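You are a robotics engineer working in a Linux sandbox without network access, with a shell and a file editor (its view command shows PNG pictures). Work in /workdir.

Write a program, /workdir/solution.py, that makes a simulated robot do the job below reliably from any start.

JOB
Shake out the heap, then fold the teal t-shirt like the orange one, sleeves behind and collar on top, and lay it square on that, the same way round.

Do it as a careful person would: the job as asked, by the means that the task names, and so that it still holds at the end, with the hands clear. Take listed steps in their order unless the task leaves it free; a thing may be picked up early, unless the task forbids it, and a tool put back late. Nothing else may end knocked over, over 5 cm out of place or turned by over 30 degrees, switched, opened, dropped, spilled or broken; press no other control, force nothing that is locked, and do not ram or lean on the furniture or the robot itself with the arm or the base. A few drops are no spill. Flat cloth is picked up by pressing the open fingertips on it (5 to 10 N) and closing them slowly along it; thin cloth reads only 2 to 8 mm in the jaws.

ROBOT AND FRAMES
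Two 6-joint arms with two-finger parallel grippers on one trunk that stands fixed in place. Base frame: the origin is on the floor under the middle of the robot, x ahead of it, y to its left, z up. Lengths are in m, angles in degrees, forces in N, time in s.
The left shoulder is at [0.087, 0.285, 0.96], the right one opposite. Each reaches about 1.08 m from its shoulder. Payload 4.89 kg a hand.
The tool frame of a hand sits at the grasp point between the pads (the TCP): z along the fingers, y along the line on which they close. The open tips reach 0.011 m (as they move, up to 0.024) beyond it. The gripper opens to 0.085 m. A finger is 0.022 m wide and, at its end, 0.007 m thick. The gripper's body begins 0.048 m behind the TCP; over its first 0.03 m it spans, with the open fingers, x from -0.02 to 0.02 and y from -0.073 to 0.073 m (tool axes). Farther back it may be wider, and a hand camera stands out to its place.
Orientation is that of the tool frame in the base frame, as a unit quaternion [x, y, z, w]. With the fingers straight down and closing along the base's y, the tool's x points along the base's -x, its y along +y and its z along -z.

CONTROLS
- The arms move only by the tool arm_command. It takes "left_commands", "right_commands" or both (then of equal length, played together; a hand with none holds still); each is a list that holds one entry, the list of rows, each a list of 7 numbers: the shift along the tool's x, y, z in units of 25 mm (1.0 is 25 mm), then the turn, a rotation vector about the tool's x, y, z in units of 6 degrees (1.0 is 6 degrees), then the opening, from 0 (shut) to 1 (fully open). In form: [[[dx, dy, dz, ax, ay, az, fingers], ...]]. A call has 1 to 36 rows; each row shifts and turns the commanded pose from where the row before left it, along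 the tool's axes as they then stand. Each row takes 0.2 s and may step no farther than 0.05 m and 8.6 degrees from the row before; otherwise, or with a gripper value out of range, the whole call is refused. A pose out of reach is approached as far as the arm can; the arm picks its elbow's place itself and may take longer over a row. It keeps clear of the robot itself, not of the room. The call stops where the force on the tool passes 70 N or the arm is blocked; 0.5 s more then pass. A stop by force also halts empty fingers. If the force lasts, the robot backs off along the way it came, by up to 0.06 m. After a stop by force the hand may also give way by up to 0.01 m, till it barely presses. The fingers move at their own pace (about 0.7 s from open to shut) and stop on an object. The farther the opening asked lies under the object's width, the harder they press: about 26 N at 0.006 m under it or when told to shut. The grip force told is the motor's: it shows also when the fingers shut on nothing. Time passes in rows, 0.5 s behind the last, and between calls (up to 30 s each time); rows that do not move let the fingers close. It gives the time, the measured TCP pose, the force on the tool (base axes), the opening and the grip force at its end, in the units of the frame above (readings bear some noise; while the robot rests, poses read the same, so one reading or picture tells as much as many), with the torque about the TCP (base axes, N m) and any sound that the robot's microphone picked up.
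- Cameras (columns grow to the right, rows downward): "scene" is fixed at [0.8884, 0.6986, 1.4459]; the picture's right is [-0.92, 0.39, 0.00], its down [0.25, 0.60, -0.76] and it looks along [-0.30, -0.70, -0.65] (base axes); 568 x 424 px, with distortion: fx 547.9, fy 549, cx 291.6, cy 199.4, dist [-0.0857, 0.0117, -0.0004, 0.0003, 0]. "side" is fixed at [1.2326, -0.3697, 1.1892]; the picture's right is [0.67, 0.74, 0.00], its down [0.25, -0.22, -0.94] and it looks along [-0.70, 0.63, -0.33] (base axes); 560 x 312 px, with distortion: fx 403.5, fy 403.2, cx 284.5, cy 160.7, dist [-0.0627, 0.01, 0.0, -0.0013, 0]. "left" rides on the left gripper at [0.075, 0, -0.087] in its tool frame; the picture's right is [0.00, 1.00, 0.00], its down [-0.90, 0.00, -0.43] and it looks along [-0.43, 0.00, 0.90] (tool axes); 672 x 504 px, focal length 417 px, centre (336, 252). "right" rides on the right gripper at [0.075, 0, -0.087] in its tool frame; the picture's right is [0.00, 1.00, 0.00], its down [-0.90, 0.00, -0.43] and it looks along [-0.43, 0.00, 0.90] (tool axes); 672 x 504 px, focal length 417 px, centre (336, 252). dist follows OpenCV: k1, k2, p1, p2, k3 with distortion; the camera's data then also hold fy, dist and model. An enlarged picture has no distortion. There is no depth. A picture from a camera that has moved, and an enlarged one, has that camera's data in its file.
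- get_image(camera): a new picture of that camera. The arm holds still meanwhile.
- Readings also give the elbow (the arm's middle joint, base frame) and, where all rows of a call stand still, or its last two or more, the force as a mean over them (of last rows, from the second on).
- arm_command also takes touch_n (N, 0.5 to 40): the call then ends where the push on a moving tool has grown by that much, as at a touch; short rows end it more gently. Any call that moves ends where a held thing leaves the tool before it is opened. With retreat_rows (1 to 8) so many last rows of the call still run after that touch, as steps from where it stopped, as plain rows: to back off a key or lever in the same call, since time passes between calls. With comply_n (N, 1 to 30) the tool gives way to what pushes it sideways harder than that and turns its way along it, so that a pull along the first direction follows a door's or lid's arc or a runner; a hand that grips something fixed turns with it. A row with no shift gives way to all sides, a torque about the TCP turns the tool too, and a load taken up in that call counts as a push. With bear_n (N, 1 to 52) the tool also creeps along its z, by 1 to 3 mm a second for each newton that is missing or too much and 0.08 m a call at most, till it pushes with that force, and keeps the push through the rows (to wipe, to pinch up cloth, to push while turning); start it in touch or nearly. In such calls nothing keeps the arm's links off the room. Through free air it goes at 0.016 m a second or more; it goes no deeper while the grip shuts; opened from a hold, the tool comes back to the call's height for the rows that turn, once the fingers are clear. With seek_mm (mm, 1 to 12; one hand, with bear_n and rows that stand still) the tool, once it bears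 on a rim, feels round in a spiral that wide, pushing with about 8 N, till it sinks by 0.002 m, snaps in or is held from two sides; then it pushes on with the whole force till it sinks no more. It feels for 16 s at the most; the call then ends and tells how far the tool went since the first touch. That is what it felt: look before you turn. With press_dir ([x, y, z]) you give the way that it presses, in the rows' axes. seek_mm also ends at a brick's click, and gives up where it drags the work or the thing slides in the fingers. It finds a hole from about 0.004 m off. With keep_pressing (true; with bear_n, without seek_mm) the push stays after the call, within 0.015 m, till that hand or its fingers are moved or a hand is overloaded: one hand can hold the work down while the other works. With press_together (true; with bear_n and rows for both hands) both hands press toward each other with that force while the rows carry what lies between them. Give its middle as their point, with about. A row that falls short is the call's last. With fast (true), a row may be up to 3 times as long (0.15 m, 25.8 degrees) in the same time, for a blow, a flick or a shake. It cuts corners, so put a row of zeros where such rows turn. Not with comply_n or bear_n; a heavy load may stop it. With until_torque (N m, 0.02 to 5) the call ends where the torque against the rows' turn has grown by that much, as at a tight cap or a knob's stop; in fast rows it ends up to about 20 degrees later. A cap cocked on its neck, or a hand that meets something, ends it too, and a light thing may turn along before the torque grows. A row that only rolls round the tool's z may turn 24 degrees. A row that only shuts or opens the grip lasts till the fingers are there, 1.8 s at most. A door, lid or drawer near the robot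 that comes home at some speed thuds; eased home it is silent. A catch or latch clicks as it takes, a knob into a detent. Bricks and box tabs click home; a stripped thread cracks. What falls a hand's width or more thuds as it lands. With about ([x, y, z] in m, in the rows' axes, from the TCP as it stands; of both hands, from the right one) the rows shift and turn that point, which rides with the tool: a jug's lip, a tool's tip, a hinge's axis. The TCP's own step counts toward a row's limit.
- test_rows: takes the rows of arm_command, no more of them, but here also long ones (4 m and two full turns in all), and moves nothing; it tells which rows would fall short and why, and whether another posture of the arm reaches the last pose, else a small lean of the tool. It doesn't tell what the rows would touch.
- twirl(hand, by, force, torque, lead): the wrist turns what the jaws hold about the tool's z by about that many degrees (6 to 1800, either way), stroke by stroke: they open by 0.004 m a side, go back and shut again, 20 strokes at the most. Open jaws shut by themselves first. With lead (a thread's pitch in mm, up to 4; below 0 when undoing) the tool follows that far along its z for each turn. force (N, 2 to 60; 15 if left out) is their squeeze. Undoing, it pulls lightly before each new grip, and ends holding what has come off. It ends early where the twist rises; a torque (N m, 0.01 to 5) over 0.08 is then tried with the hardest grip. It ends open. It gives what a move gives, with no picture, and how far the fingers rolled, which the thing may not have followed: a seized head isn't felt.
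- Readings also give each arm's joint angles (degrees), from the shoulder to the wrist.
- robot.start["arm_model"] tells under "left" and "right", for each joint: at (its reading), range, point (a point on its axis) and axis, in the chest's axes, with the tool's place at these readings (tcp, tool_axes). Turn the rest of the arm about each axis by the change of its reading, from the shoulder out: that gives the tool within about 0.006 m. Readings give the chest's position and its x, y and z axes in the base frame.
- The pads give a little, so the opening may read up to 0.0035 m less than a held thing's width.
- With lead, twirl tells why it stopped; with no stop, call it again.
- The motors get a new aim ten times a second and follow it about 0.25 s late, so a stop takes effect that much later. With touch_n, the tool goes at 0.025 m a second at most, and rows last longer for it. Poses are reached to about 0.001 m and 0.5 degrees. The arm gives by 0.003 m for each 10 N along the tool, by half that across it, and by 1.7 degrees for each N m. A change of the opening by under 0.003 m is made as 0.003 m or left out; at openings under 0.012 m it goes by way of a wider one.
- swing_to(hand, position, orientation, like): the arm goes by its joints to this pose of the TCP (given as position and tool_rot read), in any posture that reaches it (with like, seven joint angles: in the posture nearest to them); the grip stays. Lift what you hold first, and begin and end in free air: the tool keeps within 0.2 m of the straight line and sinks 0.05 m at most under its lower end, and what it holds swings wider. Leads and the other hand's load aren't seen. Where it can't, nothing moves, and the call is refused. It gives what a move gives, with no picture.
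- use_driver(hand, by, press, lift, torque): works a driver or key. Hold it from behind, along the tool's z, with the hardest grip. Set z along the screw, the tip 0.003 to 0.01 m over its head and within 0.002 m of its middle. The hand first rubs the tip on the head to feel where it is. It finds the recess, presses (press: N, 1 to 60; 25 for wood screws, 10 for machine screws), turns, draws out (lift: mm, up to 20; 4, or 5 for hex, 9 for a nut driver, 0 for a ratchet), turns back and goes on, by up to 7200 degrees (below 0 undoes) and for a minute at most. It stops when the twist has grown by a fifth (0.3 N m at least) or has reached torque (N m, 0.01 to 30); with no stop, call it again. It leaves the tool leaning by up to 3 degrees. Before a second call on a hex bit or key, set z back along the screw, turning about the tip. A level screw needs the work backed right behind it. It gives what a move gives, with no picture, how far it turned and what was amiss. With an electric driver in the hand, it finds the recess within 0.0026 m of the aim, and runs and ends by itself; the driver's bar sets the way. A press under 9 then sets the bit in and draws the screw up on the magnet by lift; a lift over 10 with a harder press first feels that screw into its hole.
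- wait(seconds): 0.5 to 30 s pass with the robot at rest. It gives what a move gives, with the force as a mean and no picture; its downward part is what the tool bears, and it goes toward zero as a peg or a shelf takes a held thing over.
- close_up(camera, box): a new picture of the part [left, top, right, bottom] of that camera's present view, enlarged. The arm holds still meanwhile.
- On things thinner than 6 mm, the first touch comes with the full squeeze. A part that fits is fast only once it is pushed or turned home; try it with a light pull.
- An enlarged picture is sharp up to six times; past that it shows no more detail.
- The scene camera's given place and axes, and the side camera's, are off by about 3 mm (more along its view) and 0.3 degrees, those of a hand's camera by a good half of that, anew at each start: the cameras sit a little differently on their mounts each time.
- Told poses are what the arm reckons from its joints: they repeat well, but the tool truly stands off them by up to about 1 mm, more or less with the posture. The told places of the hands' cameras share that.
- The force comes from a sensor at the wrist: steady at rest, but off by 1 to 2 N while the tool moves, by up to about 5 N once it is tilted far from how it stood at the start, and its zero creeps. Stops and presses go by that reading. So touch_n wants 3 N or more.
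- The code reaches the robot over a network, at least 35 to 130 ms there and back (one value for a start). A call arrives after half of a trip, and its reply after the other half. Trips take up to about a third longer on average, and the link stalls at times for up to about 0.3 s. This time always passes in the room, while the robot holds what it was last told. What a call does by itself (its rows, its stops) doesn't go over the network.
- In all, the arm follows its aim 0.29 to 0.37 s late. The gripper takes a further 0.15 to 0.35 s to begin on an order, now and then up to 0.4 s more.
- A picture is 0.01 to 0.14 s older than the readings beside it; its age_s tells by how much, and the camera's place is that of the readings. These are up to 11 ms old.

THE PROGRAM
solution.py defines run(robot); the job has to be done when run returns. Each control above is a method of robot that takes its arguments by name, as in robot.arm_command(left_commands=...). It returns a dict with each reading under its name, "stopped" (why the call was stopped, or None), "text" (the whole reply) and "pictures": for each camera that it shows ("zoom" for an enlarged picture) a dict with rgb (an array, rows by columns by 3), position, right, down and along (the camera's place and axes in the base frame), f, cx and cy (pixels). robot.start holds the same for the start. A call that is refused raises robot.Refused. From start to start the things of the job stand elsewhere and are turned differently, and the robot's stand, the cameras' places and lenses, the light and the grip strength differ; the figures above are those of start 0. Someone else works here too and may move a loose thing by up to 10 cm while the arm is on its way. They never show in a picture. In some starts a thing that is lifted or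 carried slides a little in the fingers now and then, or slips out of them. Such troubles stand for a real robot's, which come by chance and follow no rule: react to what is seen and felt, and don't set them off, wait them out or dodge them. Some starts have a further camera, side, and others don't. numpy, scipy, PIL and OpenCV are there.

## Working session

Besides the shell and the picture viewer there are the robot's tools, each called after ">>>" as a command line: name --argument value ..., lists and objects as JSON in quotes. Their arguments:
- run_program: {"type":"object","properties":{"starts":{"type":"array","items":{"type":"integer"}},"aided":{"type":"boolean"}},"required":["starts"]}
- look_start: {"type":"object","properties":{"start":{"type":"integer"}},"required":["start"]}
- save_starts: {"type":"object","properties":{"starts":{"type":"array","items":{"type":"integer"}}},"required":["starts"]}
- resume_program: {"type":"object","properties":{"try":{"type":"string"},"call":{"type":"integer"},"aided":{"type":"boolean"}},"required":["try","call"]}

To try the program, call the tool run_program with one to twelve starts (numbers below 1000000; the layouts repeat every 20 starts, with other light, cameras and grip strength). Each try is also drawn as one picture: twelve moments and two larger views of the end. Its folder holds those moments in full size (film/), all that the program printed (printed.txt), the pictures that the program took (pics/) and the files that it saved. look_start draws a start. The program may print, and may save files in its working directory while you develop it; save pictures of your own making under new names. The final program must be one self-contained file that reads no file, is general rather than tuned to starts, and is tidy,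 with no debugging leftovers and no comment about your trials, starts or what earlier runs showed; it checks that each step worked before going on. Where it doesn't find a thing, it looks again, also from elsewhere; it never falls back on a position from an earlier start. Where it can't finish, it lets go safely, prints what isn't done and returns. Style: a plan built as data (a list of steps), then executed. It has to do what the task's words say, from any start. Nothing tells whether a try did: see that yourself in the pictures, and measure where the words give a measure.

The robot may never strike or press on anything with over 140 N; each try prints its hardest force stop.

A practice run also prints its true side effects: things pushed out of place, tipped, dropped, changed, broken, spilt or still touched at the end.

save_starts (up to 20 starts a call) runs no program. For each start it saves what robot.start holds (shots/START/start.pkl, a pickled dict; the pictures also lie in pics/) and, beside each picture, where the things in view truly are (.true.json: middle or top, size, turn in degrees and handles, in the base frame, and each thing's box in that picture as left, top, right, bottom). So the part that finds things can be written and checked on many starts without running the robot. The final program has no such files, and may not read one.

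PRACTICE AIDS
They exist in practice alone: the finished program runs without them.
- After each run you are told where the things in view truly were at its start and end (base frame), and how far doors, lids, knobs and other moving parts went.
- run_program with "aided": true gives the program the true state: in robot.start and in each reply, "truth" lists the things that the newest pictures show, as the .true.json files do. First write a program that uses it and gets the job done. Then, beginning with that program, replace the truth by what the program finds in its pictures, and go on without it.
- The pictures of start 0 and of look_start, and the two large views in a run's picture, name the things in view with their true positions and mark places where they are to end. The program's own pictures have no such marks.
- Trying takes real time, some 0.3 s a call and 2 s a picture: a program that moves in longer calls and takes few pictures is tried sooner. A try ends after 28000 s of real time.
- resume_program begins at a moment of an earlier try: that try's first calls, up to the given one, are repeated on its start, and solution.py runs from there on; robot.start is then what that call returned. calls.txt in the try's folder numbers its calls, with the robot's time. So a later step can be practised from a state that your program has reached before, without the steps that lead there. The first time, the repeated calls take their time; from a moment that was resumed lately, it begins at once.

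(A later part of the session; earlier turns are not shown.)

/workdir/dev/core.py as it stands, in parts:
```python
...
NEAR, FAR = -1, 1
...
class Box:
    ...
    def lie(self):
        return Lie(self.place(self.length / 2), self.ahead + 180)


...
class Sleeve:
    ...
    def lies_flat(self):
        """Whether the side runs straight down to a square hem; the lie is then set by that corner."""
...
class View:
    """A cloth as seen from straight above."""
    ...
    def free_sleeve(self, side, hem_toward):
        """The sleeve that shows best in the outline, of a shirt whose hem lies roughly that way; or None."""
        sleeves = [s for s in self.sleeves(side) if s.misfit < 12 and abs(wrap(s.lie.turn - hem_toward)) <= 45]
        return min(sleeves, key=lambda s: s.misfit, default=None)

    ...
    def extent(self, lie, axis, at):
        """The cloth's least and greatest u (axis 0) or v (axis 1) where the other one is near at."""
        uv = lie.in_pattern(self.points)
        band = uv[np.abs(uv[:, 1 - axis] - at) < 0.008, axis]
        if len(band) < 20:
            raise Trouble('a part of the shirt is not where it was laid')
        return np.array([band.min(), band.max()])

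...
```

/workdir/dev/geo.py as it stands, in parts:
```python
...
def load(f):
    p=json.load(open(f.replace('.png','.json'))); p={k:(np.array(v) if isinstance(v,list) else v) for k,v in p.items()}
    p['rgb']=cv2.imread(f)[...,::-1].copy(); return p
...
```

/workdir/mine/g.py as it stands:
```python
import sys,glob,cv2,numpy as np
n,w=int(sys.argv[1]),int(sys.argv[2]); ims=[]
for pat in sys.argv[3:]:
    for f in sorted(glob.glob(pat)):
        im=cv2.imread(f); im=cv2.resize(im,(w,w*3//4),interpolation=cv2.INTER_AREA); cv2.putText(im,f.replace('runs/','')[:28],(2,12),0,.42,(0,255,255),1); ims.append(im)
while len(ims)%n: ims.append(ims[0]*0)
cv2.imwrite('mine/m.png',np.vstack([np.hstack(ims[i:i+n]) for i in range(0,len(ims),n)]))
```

View /workdir/mine/m.png

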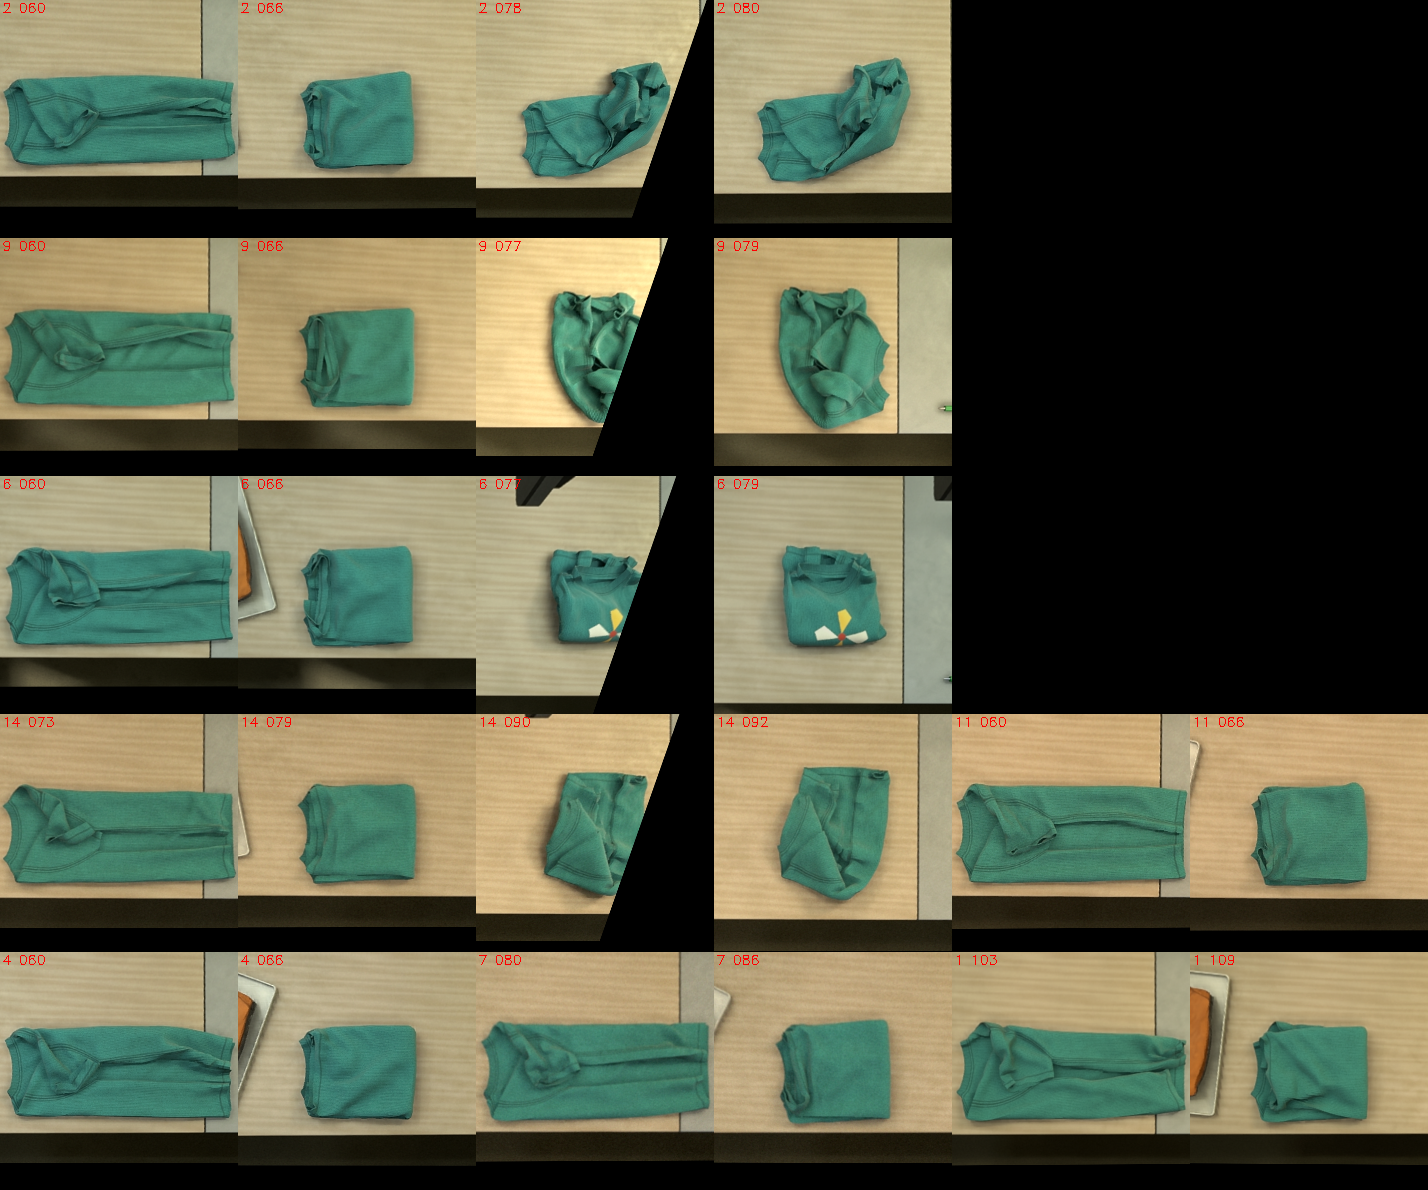

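```bash
cd /workdir; grep -n -A16 'def see_one_side_folded\|def draw_out\|def see_flat_shirt' dev/job_v4.py; grep -n -A22 '^class Sleeve' dev/core_v4.py; grep -n '^SHOULDER_FOLD\|^SLEEVE_HOLD' dev/job_v4.py; for r in 008_start5 009_start13; do head -2 runs/$r/log.txt | cut -c1-100; tail -2 runs/$r/log.txt | cut -c1-100; done; for s in 9 11 6 7 14; do grep -E 'fold_first|one_side|second|see_folded|hem_up|fold_over|folds|box' runs/011_start$s/log.txt | cut -c1-200 | tail -22 | head -19; echo; done | head -64; sed -n 60,70p runs/011_start11/calls.txt | cut -c1-200
```

```text
93:    def see_flat_shirt(self):
94-        sleeve = self.view.free_sleeve([FAR], -90, 45) if self.arms.now('left')[2] > 1.3 else self.see_sleeve(FAR)
95-        if not (sleeve and self.view.face_up and sleeve.lies_flat()):
96-            raise Trouble('the shirt does not lie flat')
97-        return sleeve
98-
99:    def see_one_side_folded(self):
100-        sleeve = self.see_sleeve(FAR)
101-        if self.view.face_up or not sleeve.lies_flat():
102-            raise Trouble('the shirt does not lie flat on its chest')
103-        folds = [-self.view.extent(sleeve.lie, 0, v)[0] for v in (0.07, 0.25, 0.43)]
104-        note('    folds', np.round(folds, 3), sleeve.lie)
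105-        if np.abs(np.array(folds) - 0.103).max() > 0.022:
106-            raise Trouble('the first side is not folded straight')
107-        self.lie = sleeve.lie
108-        return sleeve
109-
110-    def see_folded(self, thickness, ahead, length):
111-        """The box of the shirt, which has to fill a rectangle of that length and the pile's width."""
112-        view = self.look(TABLE_Z + thickness)
113-        box = Box.around(view.points, ahead)
114-        note('    box', np.round([*box.middle, box.ahead, box.length, box.width, view.area / (box.length * box.width)], 3).tolist())
115-        if abs(box.length - length) > 0.035 or abs(box.width - 0.21) > 0.035 or view.area < 0.8 * box.length * box.width:
--
284:    def draw_out(self, line, top, extra, body, end):
285-        """Lays the hanging shirt down from its lower edge on, drawing it toward the robot."""
286-        path = [(1.02, top - 0.01, 90), (0.93, body + 0.04, 90), (end + 0.045, 0.06, 135), (end, 0.036, 170)]
287-        self.carry([line.at(x, height, 40, extra * unit(slant)) for x, height, slant in path])
288-        self.let_go(*HANDS)
289-
290-    def shake_and_lay(self, hem_u):
291-        line, top = self.lift_line(SLEEVE_HOLD, hem_u, 0.405)
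292-        extra = SLEEVE_HOLD - hem_u
293-        swings = [(0.05, 0.05), (-0.04, 0), (0.05, 0.05), (-0.04, 0), (0, 0)]
294-        self.carry([line.at(0.86 + dx, top + dz, 10, (0, extra)) for dx, dz in swings], 0.14)
295-        self.arms.picture('scene')
296-        self.draw_out(line, top, extra, hem_u + HEM[0], 0.585)
297-
298-    def pinch_side(self, lie, shoulder, hem):
299-        self.pinch({'left': pose(shoulder, yaw=wrap(lie.turn)), 'right': pose(hem, yaw=min(wrap(lie.turn + 180), 100))})
300-
334:class Sleeve:
335-    """One side of the shirt, traced along the outline from a corner that is taken for the top of its cuff."""
336-
337-    def __init__(self, outline, cuff):
338-        self.outline, self.cuff = outline, cuff
339-        (self.cuff_low, armpit), under = outline.follow(cuff, CUFF_TO_ARMPIT)
340-        (self.neck, _, across), over = outline.follow(cuff, CUFF_TO_COLLAR)
341-        (self.hem,), self.hem_misfit = outline.follow(armpit, ARMPIT_TO_HEM)
342-        self.misfit = under + over + min(((outline.bend[cuff] - 80) / 15) ** 2, 9)
343-        self.lie = Lie.through(outline.at([self.neck, across]).mean(0), CUFF, outline.at(cuff), outline.side)
344-
345-    def shoulder_spot(self, u):
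346-        """Where to pinch the shoulder, that far from the shirt's middle."""
347-        edge = self.outline.at(np.interp(u, (COLLAR[0], CUFF[0]), (self.neck, self.cuff)))
348-        return edge + self.lie.direction((0, 0.022))
349-
350-    def lies_flat(self):
351-        """Whether the side runs straight down to a square hem; the lie is then set by that corner."""
352-        lie = Lie.through(self.lie.origin, HEM, self.outline.at(self.hem), self.lie.side)
353-        hem = lie.in_pattern(self.outline.at(self.hem, np.arange(0.008, 0.22, CELL)))[:, 1]
354-        note('    flat', round(self.hem_misfit, 1), np.round([hem[0], np.ptp(hem[:50]), np.ptp(hem)], 3))
355-        flat = self.hem_misfit < 3 and hem[0] > HEM[1] - 0.025 and np.ptp(hem[:50]) < 0.015 and np.ptp(hem) < 0.028
356-        if flat:
15:SLEEVE_HOLD, SHOULDER_FOLD, HEM_FOLD = 0.195, 0.112, 0.097
    folds [0.106 0.107 0.097] Lie(origin=array([0.71282841, 0.37288613]), turn=np.float64(-90.53001017545051), side=1)
55 129.1/1787 fold_second_side.pinch | L 945,246,767 o3.6 F2,2,7 | R 856,-90,768 o6.5 F0,-2,7 
56 132.9/1841 fold_over.carry | L 694,249,788 o3.2 F1,-2,0 | R 744,-88,786 o2.9 F0,-1,1 
57 execute.fold_second_side PIC scene [[[0.773, -0.103, 0.767], [0.691, -0.096, 0.757], [0.763, 0.26, 0.752], [0.726, 0.268, 0.784]], [0.723, 0.361, 0.742], 0.793, 0.51]
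58 135.1/1865 fold_second_side.let_go | L 664,249,862 o30.2 F0,-2,0 | R 712,-88,860 o29.9 F0,-1,1 
59 137.7/1875 see_folded.look | L 654,158,1316 o85.0 F0,1,0 | R 550,-200,1001 o85.0 F0,0,0 
60 see_folded.look PIC left [[[0.759, -0.102, 0.753], [0.691, -0.096, 0.757], [0.763, 0.26, 0.752], [0.7, 0.251, 0.794]], [0.723, 0.361, 0.742], 0.794, 0.51]
    box [0.708, 0.13, 88.97, 0.472, 0.197, 0.96]
62 150.4/2021 fold_hem_up.pinch | L 782,-82,768 o6.8 F-2,1,7 | R 648,-87,769 o7.2 F-2,0,7 
63 154.3/2078 fold_over.carry | L 782,321,783 o6.5 F-2,-1,1 | R 642,323,780 o6.5 F1,-2,2 
64 156.4/2105 fold_hem_up.let_go | L 782,341,865 o30.2 F-1,-1,-1 | R 620,323,861 o30.2 F0,-1,1 
65 158.2/2113 see_folded.look | L 656,160,1315 o85.3 F0,1,0 | R 550,-200,1000 o85.3 F0,0,0 
66 see_folded.look PIC left [[[0.765, 0.353, 0.753], [0.683, 0.36, 0.753], [0.764, 0.261, 0.752], [0.695, 0.276, 0.762]], [0.719, 0.358, 0.742], 0.79, 0.25]
    box [0.708, 0.245, 91.97, 0.232, 0.2, 0.946]
78 188.5/2515 see_folded.look | L 654,160,1314 o85.3 F-1,0,0 | R 551,-200,1000 o85.0 F0,0,0 
79 see_folded.look PIC left [[[0.845, 0.156, 0.79], [0.823, 0.076, 0.778], [0.749, 0.127, 0.784], [0.693, 0.131, 0.767]], [0.706, -0.019, 0.754], 0.802, 0.3]
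    box [0.738, 0.081, 1.0, 0.286, 0.222, 0.822]
TROUBLE Trouble('the folds do not lie square')
    box, pile, depth = self.see_folded(0.012, 0, 0.245), self.pile, 0.03

49 114.0/1704 fold_first_side.lift_line | L 819,328,1177 o3.2 F0,-2,0 | R 820,-109,1164 o3.2 F0,2,1 stopped in row 9 (right hand): the force on the tool changed by as much as was asked; the commanded 
    folds [0.115 0.117 0.112] Lie(origin=array([0.72440916, 0.37264095]), turn=np.float64(-89.53350023463113), side=1)
55 130.5/1836 fold_second_side.pinch | L 951,234,766 o3.2 F1,2,7 | R 884,-92,765 o2.8 F0,-1,7 
56 134.4/1886 fold_over.carry | L 714,241,775 o3.2 F0,1,1 | R 757,-93,770 o2.8 F0,0,1 
57 execute.fold_second_side PIC scene [[[0.757, -0.101, 0.754], [0.699, -0.097, 0.753], [0.747, 0.267, 0.753], [0.729, 0.267, 0.763]], [0.726, 0.361, 0.742], 0.785, 0.53]
58 136.8/1921 fold_second_side.let_go | L 664,240,824 o30.4 F0,0,0 | R 706,-94,820 o30.0 F0,0,0 
59 139.0/1927 see_folded.look | L 654,161,1315 o85.3 F0,1,0 | R 550,-199,1001 o85.3 F0,0,0 
60 see_folded.look PIC left [[[0.732, -0.101, 0.75], [0.692, -0.097, 0.755], [0.75, 0.267, 0.753], [0.669, 0.263, 0.763]], [0.726, 0.36, 0.742], 0.783, 0.51]
    box [0.716, 0.128, 90.466, 0.474, 0.203, 0.961]
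62 155.6/2131 fold_hem_up.pinch | L 790,-94,768 o7.1 F-2,1,7 | R 652,-88,768 o6.4 F-1,-1,7 
63 159.8/2197 fold_over.carry | L 782,322,787 o6.9 F1,1,1 | R 641,320,779 o6.4 F0,-1,3 
64 162.0/2225 fold_hem_up.let_go | L 782,341,870 o29.5 F1,1,1 | R 618,319,859 o30.4 F0,0,2 
65 164.1/2235 see_folded.look | L 654,162,1316 o85.3 F0,1,0 | R 552,-199,1001 o85.3 F0,0,0 
66 see_folded.look PIC left [[[0.731, 0.341, 0.744], [0.684, 0.341, 0.763], [0.752, 0.262, 0.751], [0.666, 0.26, 0.749]], [0.728, 0.354, 0.742], 0.794, 0.27]
    box [0.716, 0.24, 91.466, 0.235, 0.206, 0.95]

    folds [0.107 0.108 0.107] Lie(origin=array([0.71017505, 0.37339852]), turn=np.float64(-89.56721616162059), side=1)
55 138.9/1875 fold_second_side.pinch | L 939,238,766 o6.0 F1,3,7 | R 862,-86,766 o3.2 F-1,-2,7 
56 143.7/1947 fold_over.carry | L 693,250,787 o3.2 F1,0,-2 | R 748,-87,786 o3.2 F0,0,-1 
57 execute.fold_second_side PIC scene [[[0.77, -0.1, 0.768], [0.695, -0.091, 0.753], [0.76, 0.267, 0.752], [0.728, 0.263, 0.78]], [0.72, 0.366, 0.742], 0.791, 0.51]
58 145.9/1971 fold_second_side.let_go | L 663,250,860 o29.9 F0,0,-2 | R 717,-87,860 o29.9 F0,0,0 
59 148.5/1977 see_folded.look | L 654,161,1317 o85.2 F0,0,0 | R 550,-200,1001 o85.2 F0,-1,0 
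60 see_folded.look PIC left [[[0.759, -0.097, 0.753], [0.695, -0.091, 0.753], [0.76, 0.267, 0.753], [0.702, 0.27, 0.773]], [0.72, 0.366, 0.742], 0.79, 0.51]
    box [0.708, 0.133, 90.433, 0.467, 0.201, 0.966]
62 160.3/2146 fold_hem_up.pinch | L 782,-81,768 o7.1 F-2,1,8 | R 643,-81,769 o4.1 F-1,0,7 
63 164.2/2208 fold_over.carry | L 778,324,785 o6.8 F0,1,0 | R 636,322,780 o3.6 F0,-3,3 
64 166.4/2237 fold_hem_up.let_go | L 777,344,868 o29.6 F0,1,-1 | R 613,321,859 o29.6 F0,-1,0 
65 169.1/2245 see_folded.look | L 655,160,1316 o85.2 F0,0,0 | R 551,-198,1002 o84.8 F-1,0,0 
66 see_folded.look PIC left [[[0.757, 0.357, 0.752], [0.692, 0.363, 0.754], [0.761, 0.261, 0.747], [0.697, 0.27, 0.764]], [0.717, 0.358, 0.742], 0.785, 0.25]
    box [0.708, 0.245, 91.933, 0.228, 0.204, 0.952]
78 195.7/2600 see_folded.look | L 655,159,1314 o85.2 F0,1,0 | R 551,-201,1000 o84.8 F0,0,-1 
79 see_folded.look PIC left [[[0.894, 0.153, 0.784], [0.88, 0.074, 0.777], [0.784, 0.142, 0.777], [0.799, 0.082, 0.746]], [0.864, 0.108, 0.77], 0.795, 0.22]
    box [0.807, 0.091, 3.5, 0.208, 0.205, 0.812]
TROUBLE Trouble('the folds do not lie square')
    box, pile, depth = self.see_folded(0.012, 0, 0.245), self.pile, 0.03

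69 161.0/2053 fold_first_side.lift_line | L 821,327,1178 o3.6 F0,-3,-2 | R 821,-108,1162 o3.6 F0,2,0 stopped in row 10 (right hand): the force on the tool changed by as much as was asked; the commande
    folds [0.111 0.106 0.102] Lie(origin=array([0.71048726, 0.35794229]), turn=np.float64(-89.56843762077392), side=1)
75 178.7/2193 fold_second_side.pinch | L 940,223,768 o4.4 F2,2,7 | R 867,-103,767 o3.6 F0,-2,7 
76 182.6/2245 fold_over.carry | L 696,235,787 o4.4 F0,2,-1 | R 743,-102,785 o3.6 F-1,-1,1 
77 execute.fold_second_side PIC scene [[[0.755, -0.11, 0.774], [0.692, -0.102, 0.748], [0.755, 0.268, 0.751], [0.716, 0.248, 0.783]], [0.722, 0.347, 0.742], 0.789, 0.51]
78 184.9/2273 fold_second_side.let_go | L 664,235,861 o30.4 F-1,1,-1 | R 712,-102,859 o30.4 F0,-1,0 
79 187.5/2281 see_folded.look | L 654,158,1315 o85.2 F1,1,0 | R 550,-200,1000 o85.2 F0,0,-1 
80 see_folded.look PIC left [[[0.742, -0.107, 0.749], [0.692, -0.102, 0.748], [0.755, 0.269, 0.749], [0.678, 0.245, 0.762]], [0.722, 0.347, 0.742], 0.78, 0.51]
60 139.1 s get_image
61 142.0 s arm_command
62 155.6 s arm_command
63 159.8 s arm_command
64 162.0 s arm_command
65 164.1 s arm_command
66 164.2 s get_image
67 166.4 s arm_command
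68 170.2 s arm_command
69 172.3 s arm_command
70 174.1 s arm_commandhead: cannot open 'runs/008_start5/log.txt' for reading: No such file or directory
tail: cannot open 'runs/008_start5/log.txt' for reading: No such file or directory
head: cannot open 'runs/009_start13/log.txt' for reading: No such file or directory
tail: cannot open 'runs/009_start13/log.txt' for reading: No such file or directory
```

```bash
cd /workdir; cat dev/kin.py; cat mine/cl.py; python3 mine/g.py 3 560 'runs/011_start6/c0[67]*scene.png' 'runs/011_start11/c0[5-7]*scene.png' start0/pics/000_side.png
```

```text
import numpy as np, pickle
from scipy.spatial.transform import Rotation as Rot
from scipy.optimize import least_squares
M = pickle.load(open('/workdir/shots/0/start.pkl','rb'))['arm_model']
IDX=[0,1,3,4,5,6]
def fk(h,q,pts=False):
    m=M[h]; R=np.eye(3); t=np.zeros(3); P=[]
    for i,a in zip(IDX,q):
        ax=np.array(m['axis'][i]); p=np.array(m['point'][i]); P.append(R@p+t+[0,0,.96])
        Q=Rot.from_rotvec(ax/np.linalg.norm(ax)*np.radians(a-m['at'][i])).as_matrix()
        t=t+R@(p-Q@p); R=R@Q
    out=R@np.array(m['tcp'])+t+[0,0,.96], R@np.array(m['tool_axes']).T
    return (out,P) if pts else out
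def ik(h,p,R,q0=None):
    m=M[h]; lo,hi=np.array(m['range'])[IDX].T
    q0=np.array(m['at'])[IDX] if q0 is None else q0
    def f(q):
        a,A=fk(h,q); return np.r_[a-p,0.2*Rot.from_matrix(A@R.T).as_rotvec()]
    r=least_squares(f,np.clip(q0,lo+.01,hi-.01),bounds=(lo,hi)); return r.x,np.linalg.norm(r.fun)
import sys; sys.path.insert(0,'/workdir/dev')
import numpy as np, kin
G={'note':lambda *a:None}; exec(open('/workdir/dev/core.py').read(),G); globals().update({k:v for k,v in G.items() if k[0]!='_'})
def segs(h,p6):
    p6=leaned_to_reach(h,p6); p=p6[:3]; R=axes_of(p6)
    q0=np.array(kin.M[h]['at'])[kin.IDX]
    for part in (0.33,0.66,1):
        pp=p6.copy(); pp[3:6]*=part; q0,e=kin.ik(h,p,axes_of(pp),q0)
    q=q0; P=kin.fk(h,q,True)[1]
    L=[(P[2],P[3],.045),(P[3],P[4],.05),(P[4],P[5]+(P[5]-p)/np.linalg.norm(P[5]-p)*.1,.048),(p-R[:,2]*.085,p-R[:,2]*.28,.045),(p+R@[0,-.03,-.05],p+R@[0,.03,-.05],.025),(p+R@[.075,0,-.087],p+R@[.06,0,-.1],.028),(p,p-R[:,2]*.05,.015),(P[1],P[2],.065)]
    return [(np.linspace(a,b,12),r) for a,b,r in L],e,q,p6,P
def clear(l,r,tag=''):
    A,ea,qa,pa,PA=segs('left',l); B,eb,qb,pb,PB=segs('right',r)
    d=min((np.linalg.norm(a[:,None]-b[None],axis=2).min()-ra-rb,i1,i2) for i1,(a,ra) in enumerate(A) for i2,(b,rb) in enumerate(B))
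    print(tag,'clear %.3f'%d[0],d[1:],'err %.3f %.3f'%(ea,eb),'lean',pa[4:6].round(),pb[4:6].round(),'q',qa.round(),qb.round())
    return PA,PB
if __name__=='__main__':
    P=lambda x,y,z,yaw,lx,ly: pose((x,y),z,yaw,(lx,ly),0.03)
    clear(P(.80,.29,.77,-90,-42,0),P(.60,.29,.77,90,45,0),'blocked?')
    clear(P(.78,-.09,.77,0,0,0),P(.63,-.09,.77,0,35,0),'ok v4 start')
    clear(P(.78,.32,.78,0,0,-30),P(.63,.32,.78,0,35,0),'ok v4 end')
    PA,PB=clear(P(.687,.112,.77,0,35,0),P(.833,.117,.77,180,0,0),'ok v3'); print(np.round(PB,3))
    for y in (.14,0,-.14):
        for ll,rl in (((35,0),(18,0)),((35,0),(0,0)),((50,0),(0,0)),((35,-15),(0,0)),((35,0),(0,15)),((35,-10),(0,10))):
            clear(P(.69,y,.77,0,*ll),P(.86,y,.77,180,*rl),'A %s %s %s'%(y,ll,rl))
        for ll,rl in (((0,0),(35,0)),((20,0),(35,0)),((20,0),(45,0)),((15,-15),(35,15))):
            clear(P(.86,y,.77,0,*ll),P(.69,y,.77,0,*rl),'B %s %s %s'%(y,ll,rl))
```

View /workdir/mine/m.png

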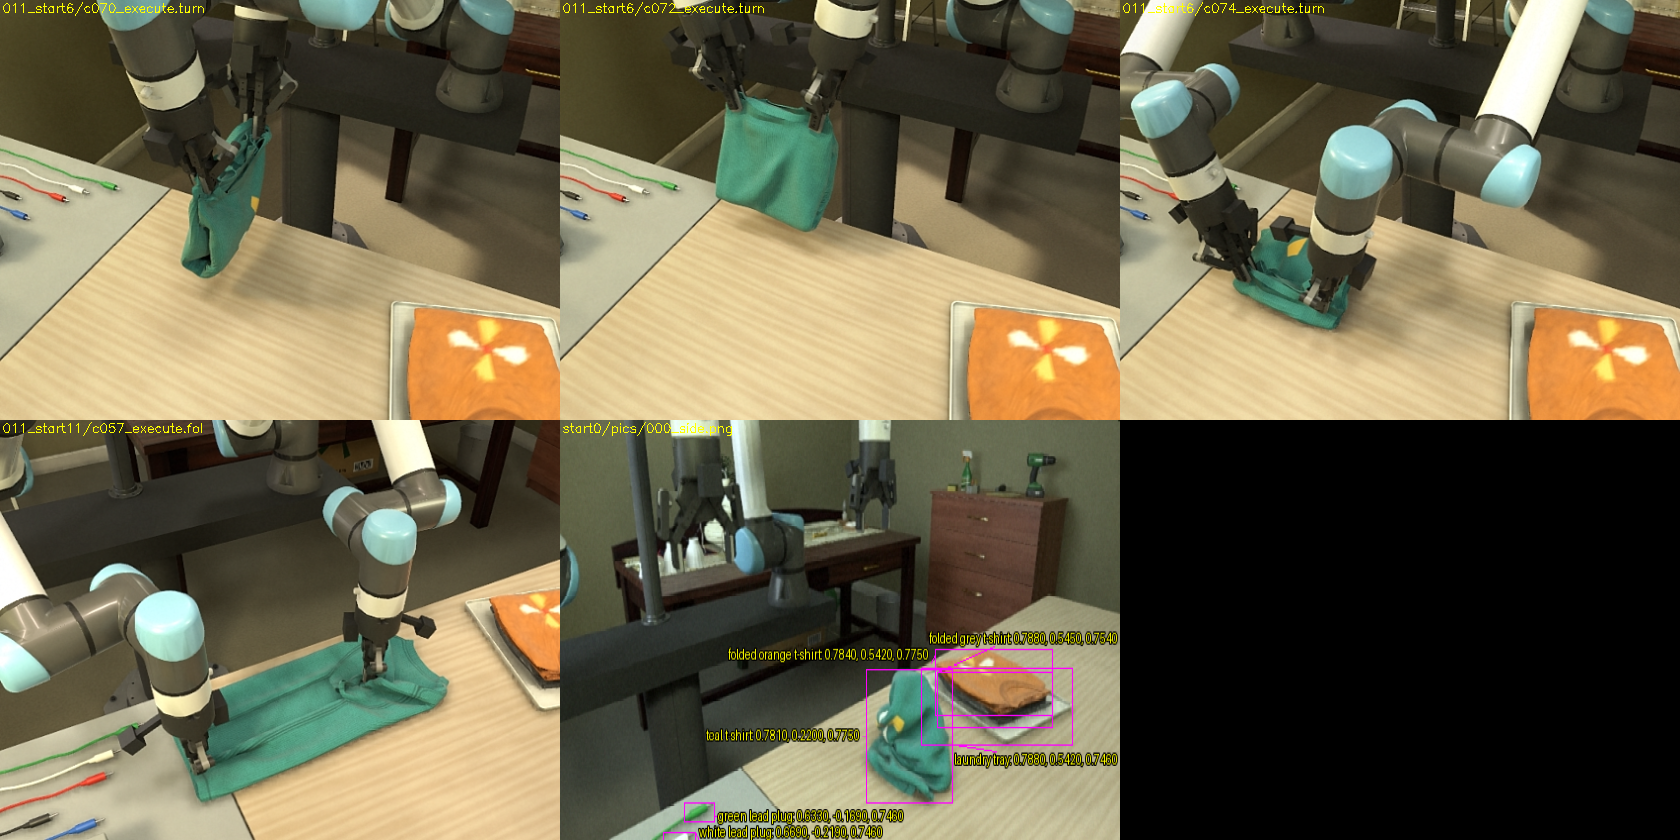

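```bash
cd /workdir; cat > mine/w.py <<'E'
import sys,glob,re; sys.path.insert(0,'dev'); import geo,cv2,numpy as np
G={'note':lambda *a:None}; exec(open('dev/core.py').read(),G); globals().update({k:v for k,v in G.items() if k[0]!='_'})
run=sys.argv[1]
for s in sys.argv[2:]:
    fs=sorted(glob.glob(f'runs/{run}_start{s}/c*look_left.png')); i=[k for k,f in enumerate(fs) if 'see_folded' in f]
    if not i: continue
    i=i[0]
    v=View(geo.load(fs[i-1]),teal_pixels,.744); sl=v.free_sleeve(FAR,-90); sl.lies_flat(); lie=sl.lie
    print(s,'lie',lie.origin.round(3),round(lie.turn,1),'first',np.round([v.extent(lie,0,x)[0] for x in (.05,.1,.15,.25,.35,.43)],3))
    v=View(geo.load(fs[i]),teal_pixels,.75)
    print('    strip near',np.round([v.extent(lie,0,x)[0] for x in (.05,.1,.15,.25,.35,.43)],3),'far',np.round([v.extent(lie,0,x)[1] for x in (.05,.1,.15,.25,.35,.43)],3),'print',len(v.chest_print))
    if i+1<len(fs):
        v=View(geo.load(fs[i+1]),teal_pixels,.755)
        print('    packet near',np.round([v.extent(lie,0,x)[0] for x in (.05,.1,.15,.22)],3),'far',np.round([v.extent(lie,0,x)[1] for x in (.05,.1,.15,.22)],3),'ends',np.round([v.extent(lie,1,u) for u in (-.08,0,.07)],3).tolist())
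E
python3 mine/w.py 011 2 9 11 4 6 14 1 7
```

```text
2 lie [0.697 0.365] -87.2 first [-0.098 -0.103 -0.103 -0.108 -0.109 -0.108]
    strip near [-0.096 -0.099 -0.1   -0.102 -0.104 -0.104] far [0.083 0.082 0.082 0.079 0.074 0.064] print 0
    packet near [-0.1   -0.103 -0.101 -0.102] far [0.08  0.08  0.083 0.092] ends [[0.028, 0.244], [0.028, 0.248], [0.031, 0.245]]
9 lie [0.713 0.373] -90.5 first [-0.104 -0.104 -0.104 -0.107 -0.106 -0.097]
    strip near [-0.098 -0.098 -0.098 -0.101 -0.1   -0.089] far [0.094 0.096 0.095 0.094 0.09  0.095] print 0
    packet near [-0.106 -0.104 -0.102 -0.101] far [0.088 0.09  0.095 0.099] ends [[0.024, 0.24], [0.021, 0.241], [0.02, 0.24]]
11 lie [0.724 0.373] -89.5 first [-0.115 -0.115 -0.116 -0.117 -0.113 -0.112]
    strip near [-0.111 -0.113 -0.112 -0.111 -0.107 -0.106] far [0.093 0.089 0.088 0.086 0.087 0.082] print 0
    packet near [-0.111 -0.111 -0.112 -0.108] far [0.089 0.089 0.088 0.098] ends [[0.028, 0.248], [0.025, 0.249], [0.025, 0.245]]
4 lie [0.71  0.369] -88.2 first [-0.105 -0.105 -0.106 -0.11  -0.111 -0.113]
    strip near [-0.095 -0.099 -0.098 -0.104 -0.107 -0.111] far [0.089 0.086 0.086 0.085 0.082 0.069] print 0
    packet near [-0.093 -0.097 -0.098 -0.103] far [0.089 0.092 0.092 0.092] ends [[0.024, 0.247], [0.026, 0.255], [0.017, 0.257]]
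6 lie [0.71  0.373] -89.6 first [-0.107 -0.107 -0.105 -0.108 -0.109 -0.107]
    strip near [-0.103 -0.103 -0.103 -0.102 -0.101 -0.097] far [0.099 0.093 0.091 0.088 0.093 0.089] print 1
    packet near [-0.105 -0.105 -0.103 -0.098] far [0.095 0.095 0.097 0.102] ends [[0.023, 0.241], [0.023, 0.239], [0.024, 0.24]]
14 lie [0.71  0.364] -90.1 first [-0.106 -0.104 -0.102 -0.1   -0.096 -0.096]
    strip near [-0.096 -0.096 -0.096 -0.096 -0.092 -0.092] far [0.106 0.098 0.094 0.09  0.092 0.09 ] print 0
    packet near [-0.102 -0.098 -0.096 -0.094] far [0.102 0.098 0.1   0.102] ends [[0.027, 0.249], [0.028, 0.252], [0.014, 0.25]]
1 lie [0.718 0.362] -92.6 first [-0.11  -0.103 -0.101 -0.099 -0.092 -0.087]
    strip near [-0.106 -0.101 -0.097 -0.092 -0.084 -0.075] far [0.099 0.093 0.093 0.088 0.089 0.088] print 0
    packet near [-0.109 -0.105 -0.101 -0.094] far [0.097 0.093 0.093 0.095] ends [[0.025, 0.252], [0.022, 0.25], [0.025, 0.245]]
7 lie [0.71  0.358] -89.6 first [-0.111 -0.109 -0.11  -0.106 -0.107 -0.102]
    strip near [-0.109 -0.107 -0.108 -0.104 -0.101 -0.094] far [0.095 0.093 0.09  0.09  0.091 0.09 ] print 0
    packet near [-0.113 -0.109 -0.108 -0.102] far [0.091 0.091 0.096 0.1  ] ends [[0.021, 0.239], [0.022, 0.24], [0.018, 0.238]]
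```

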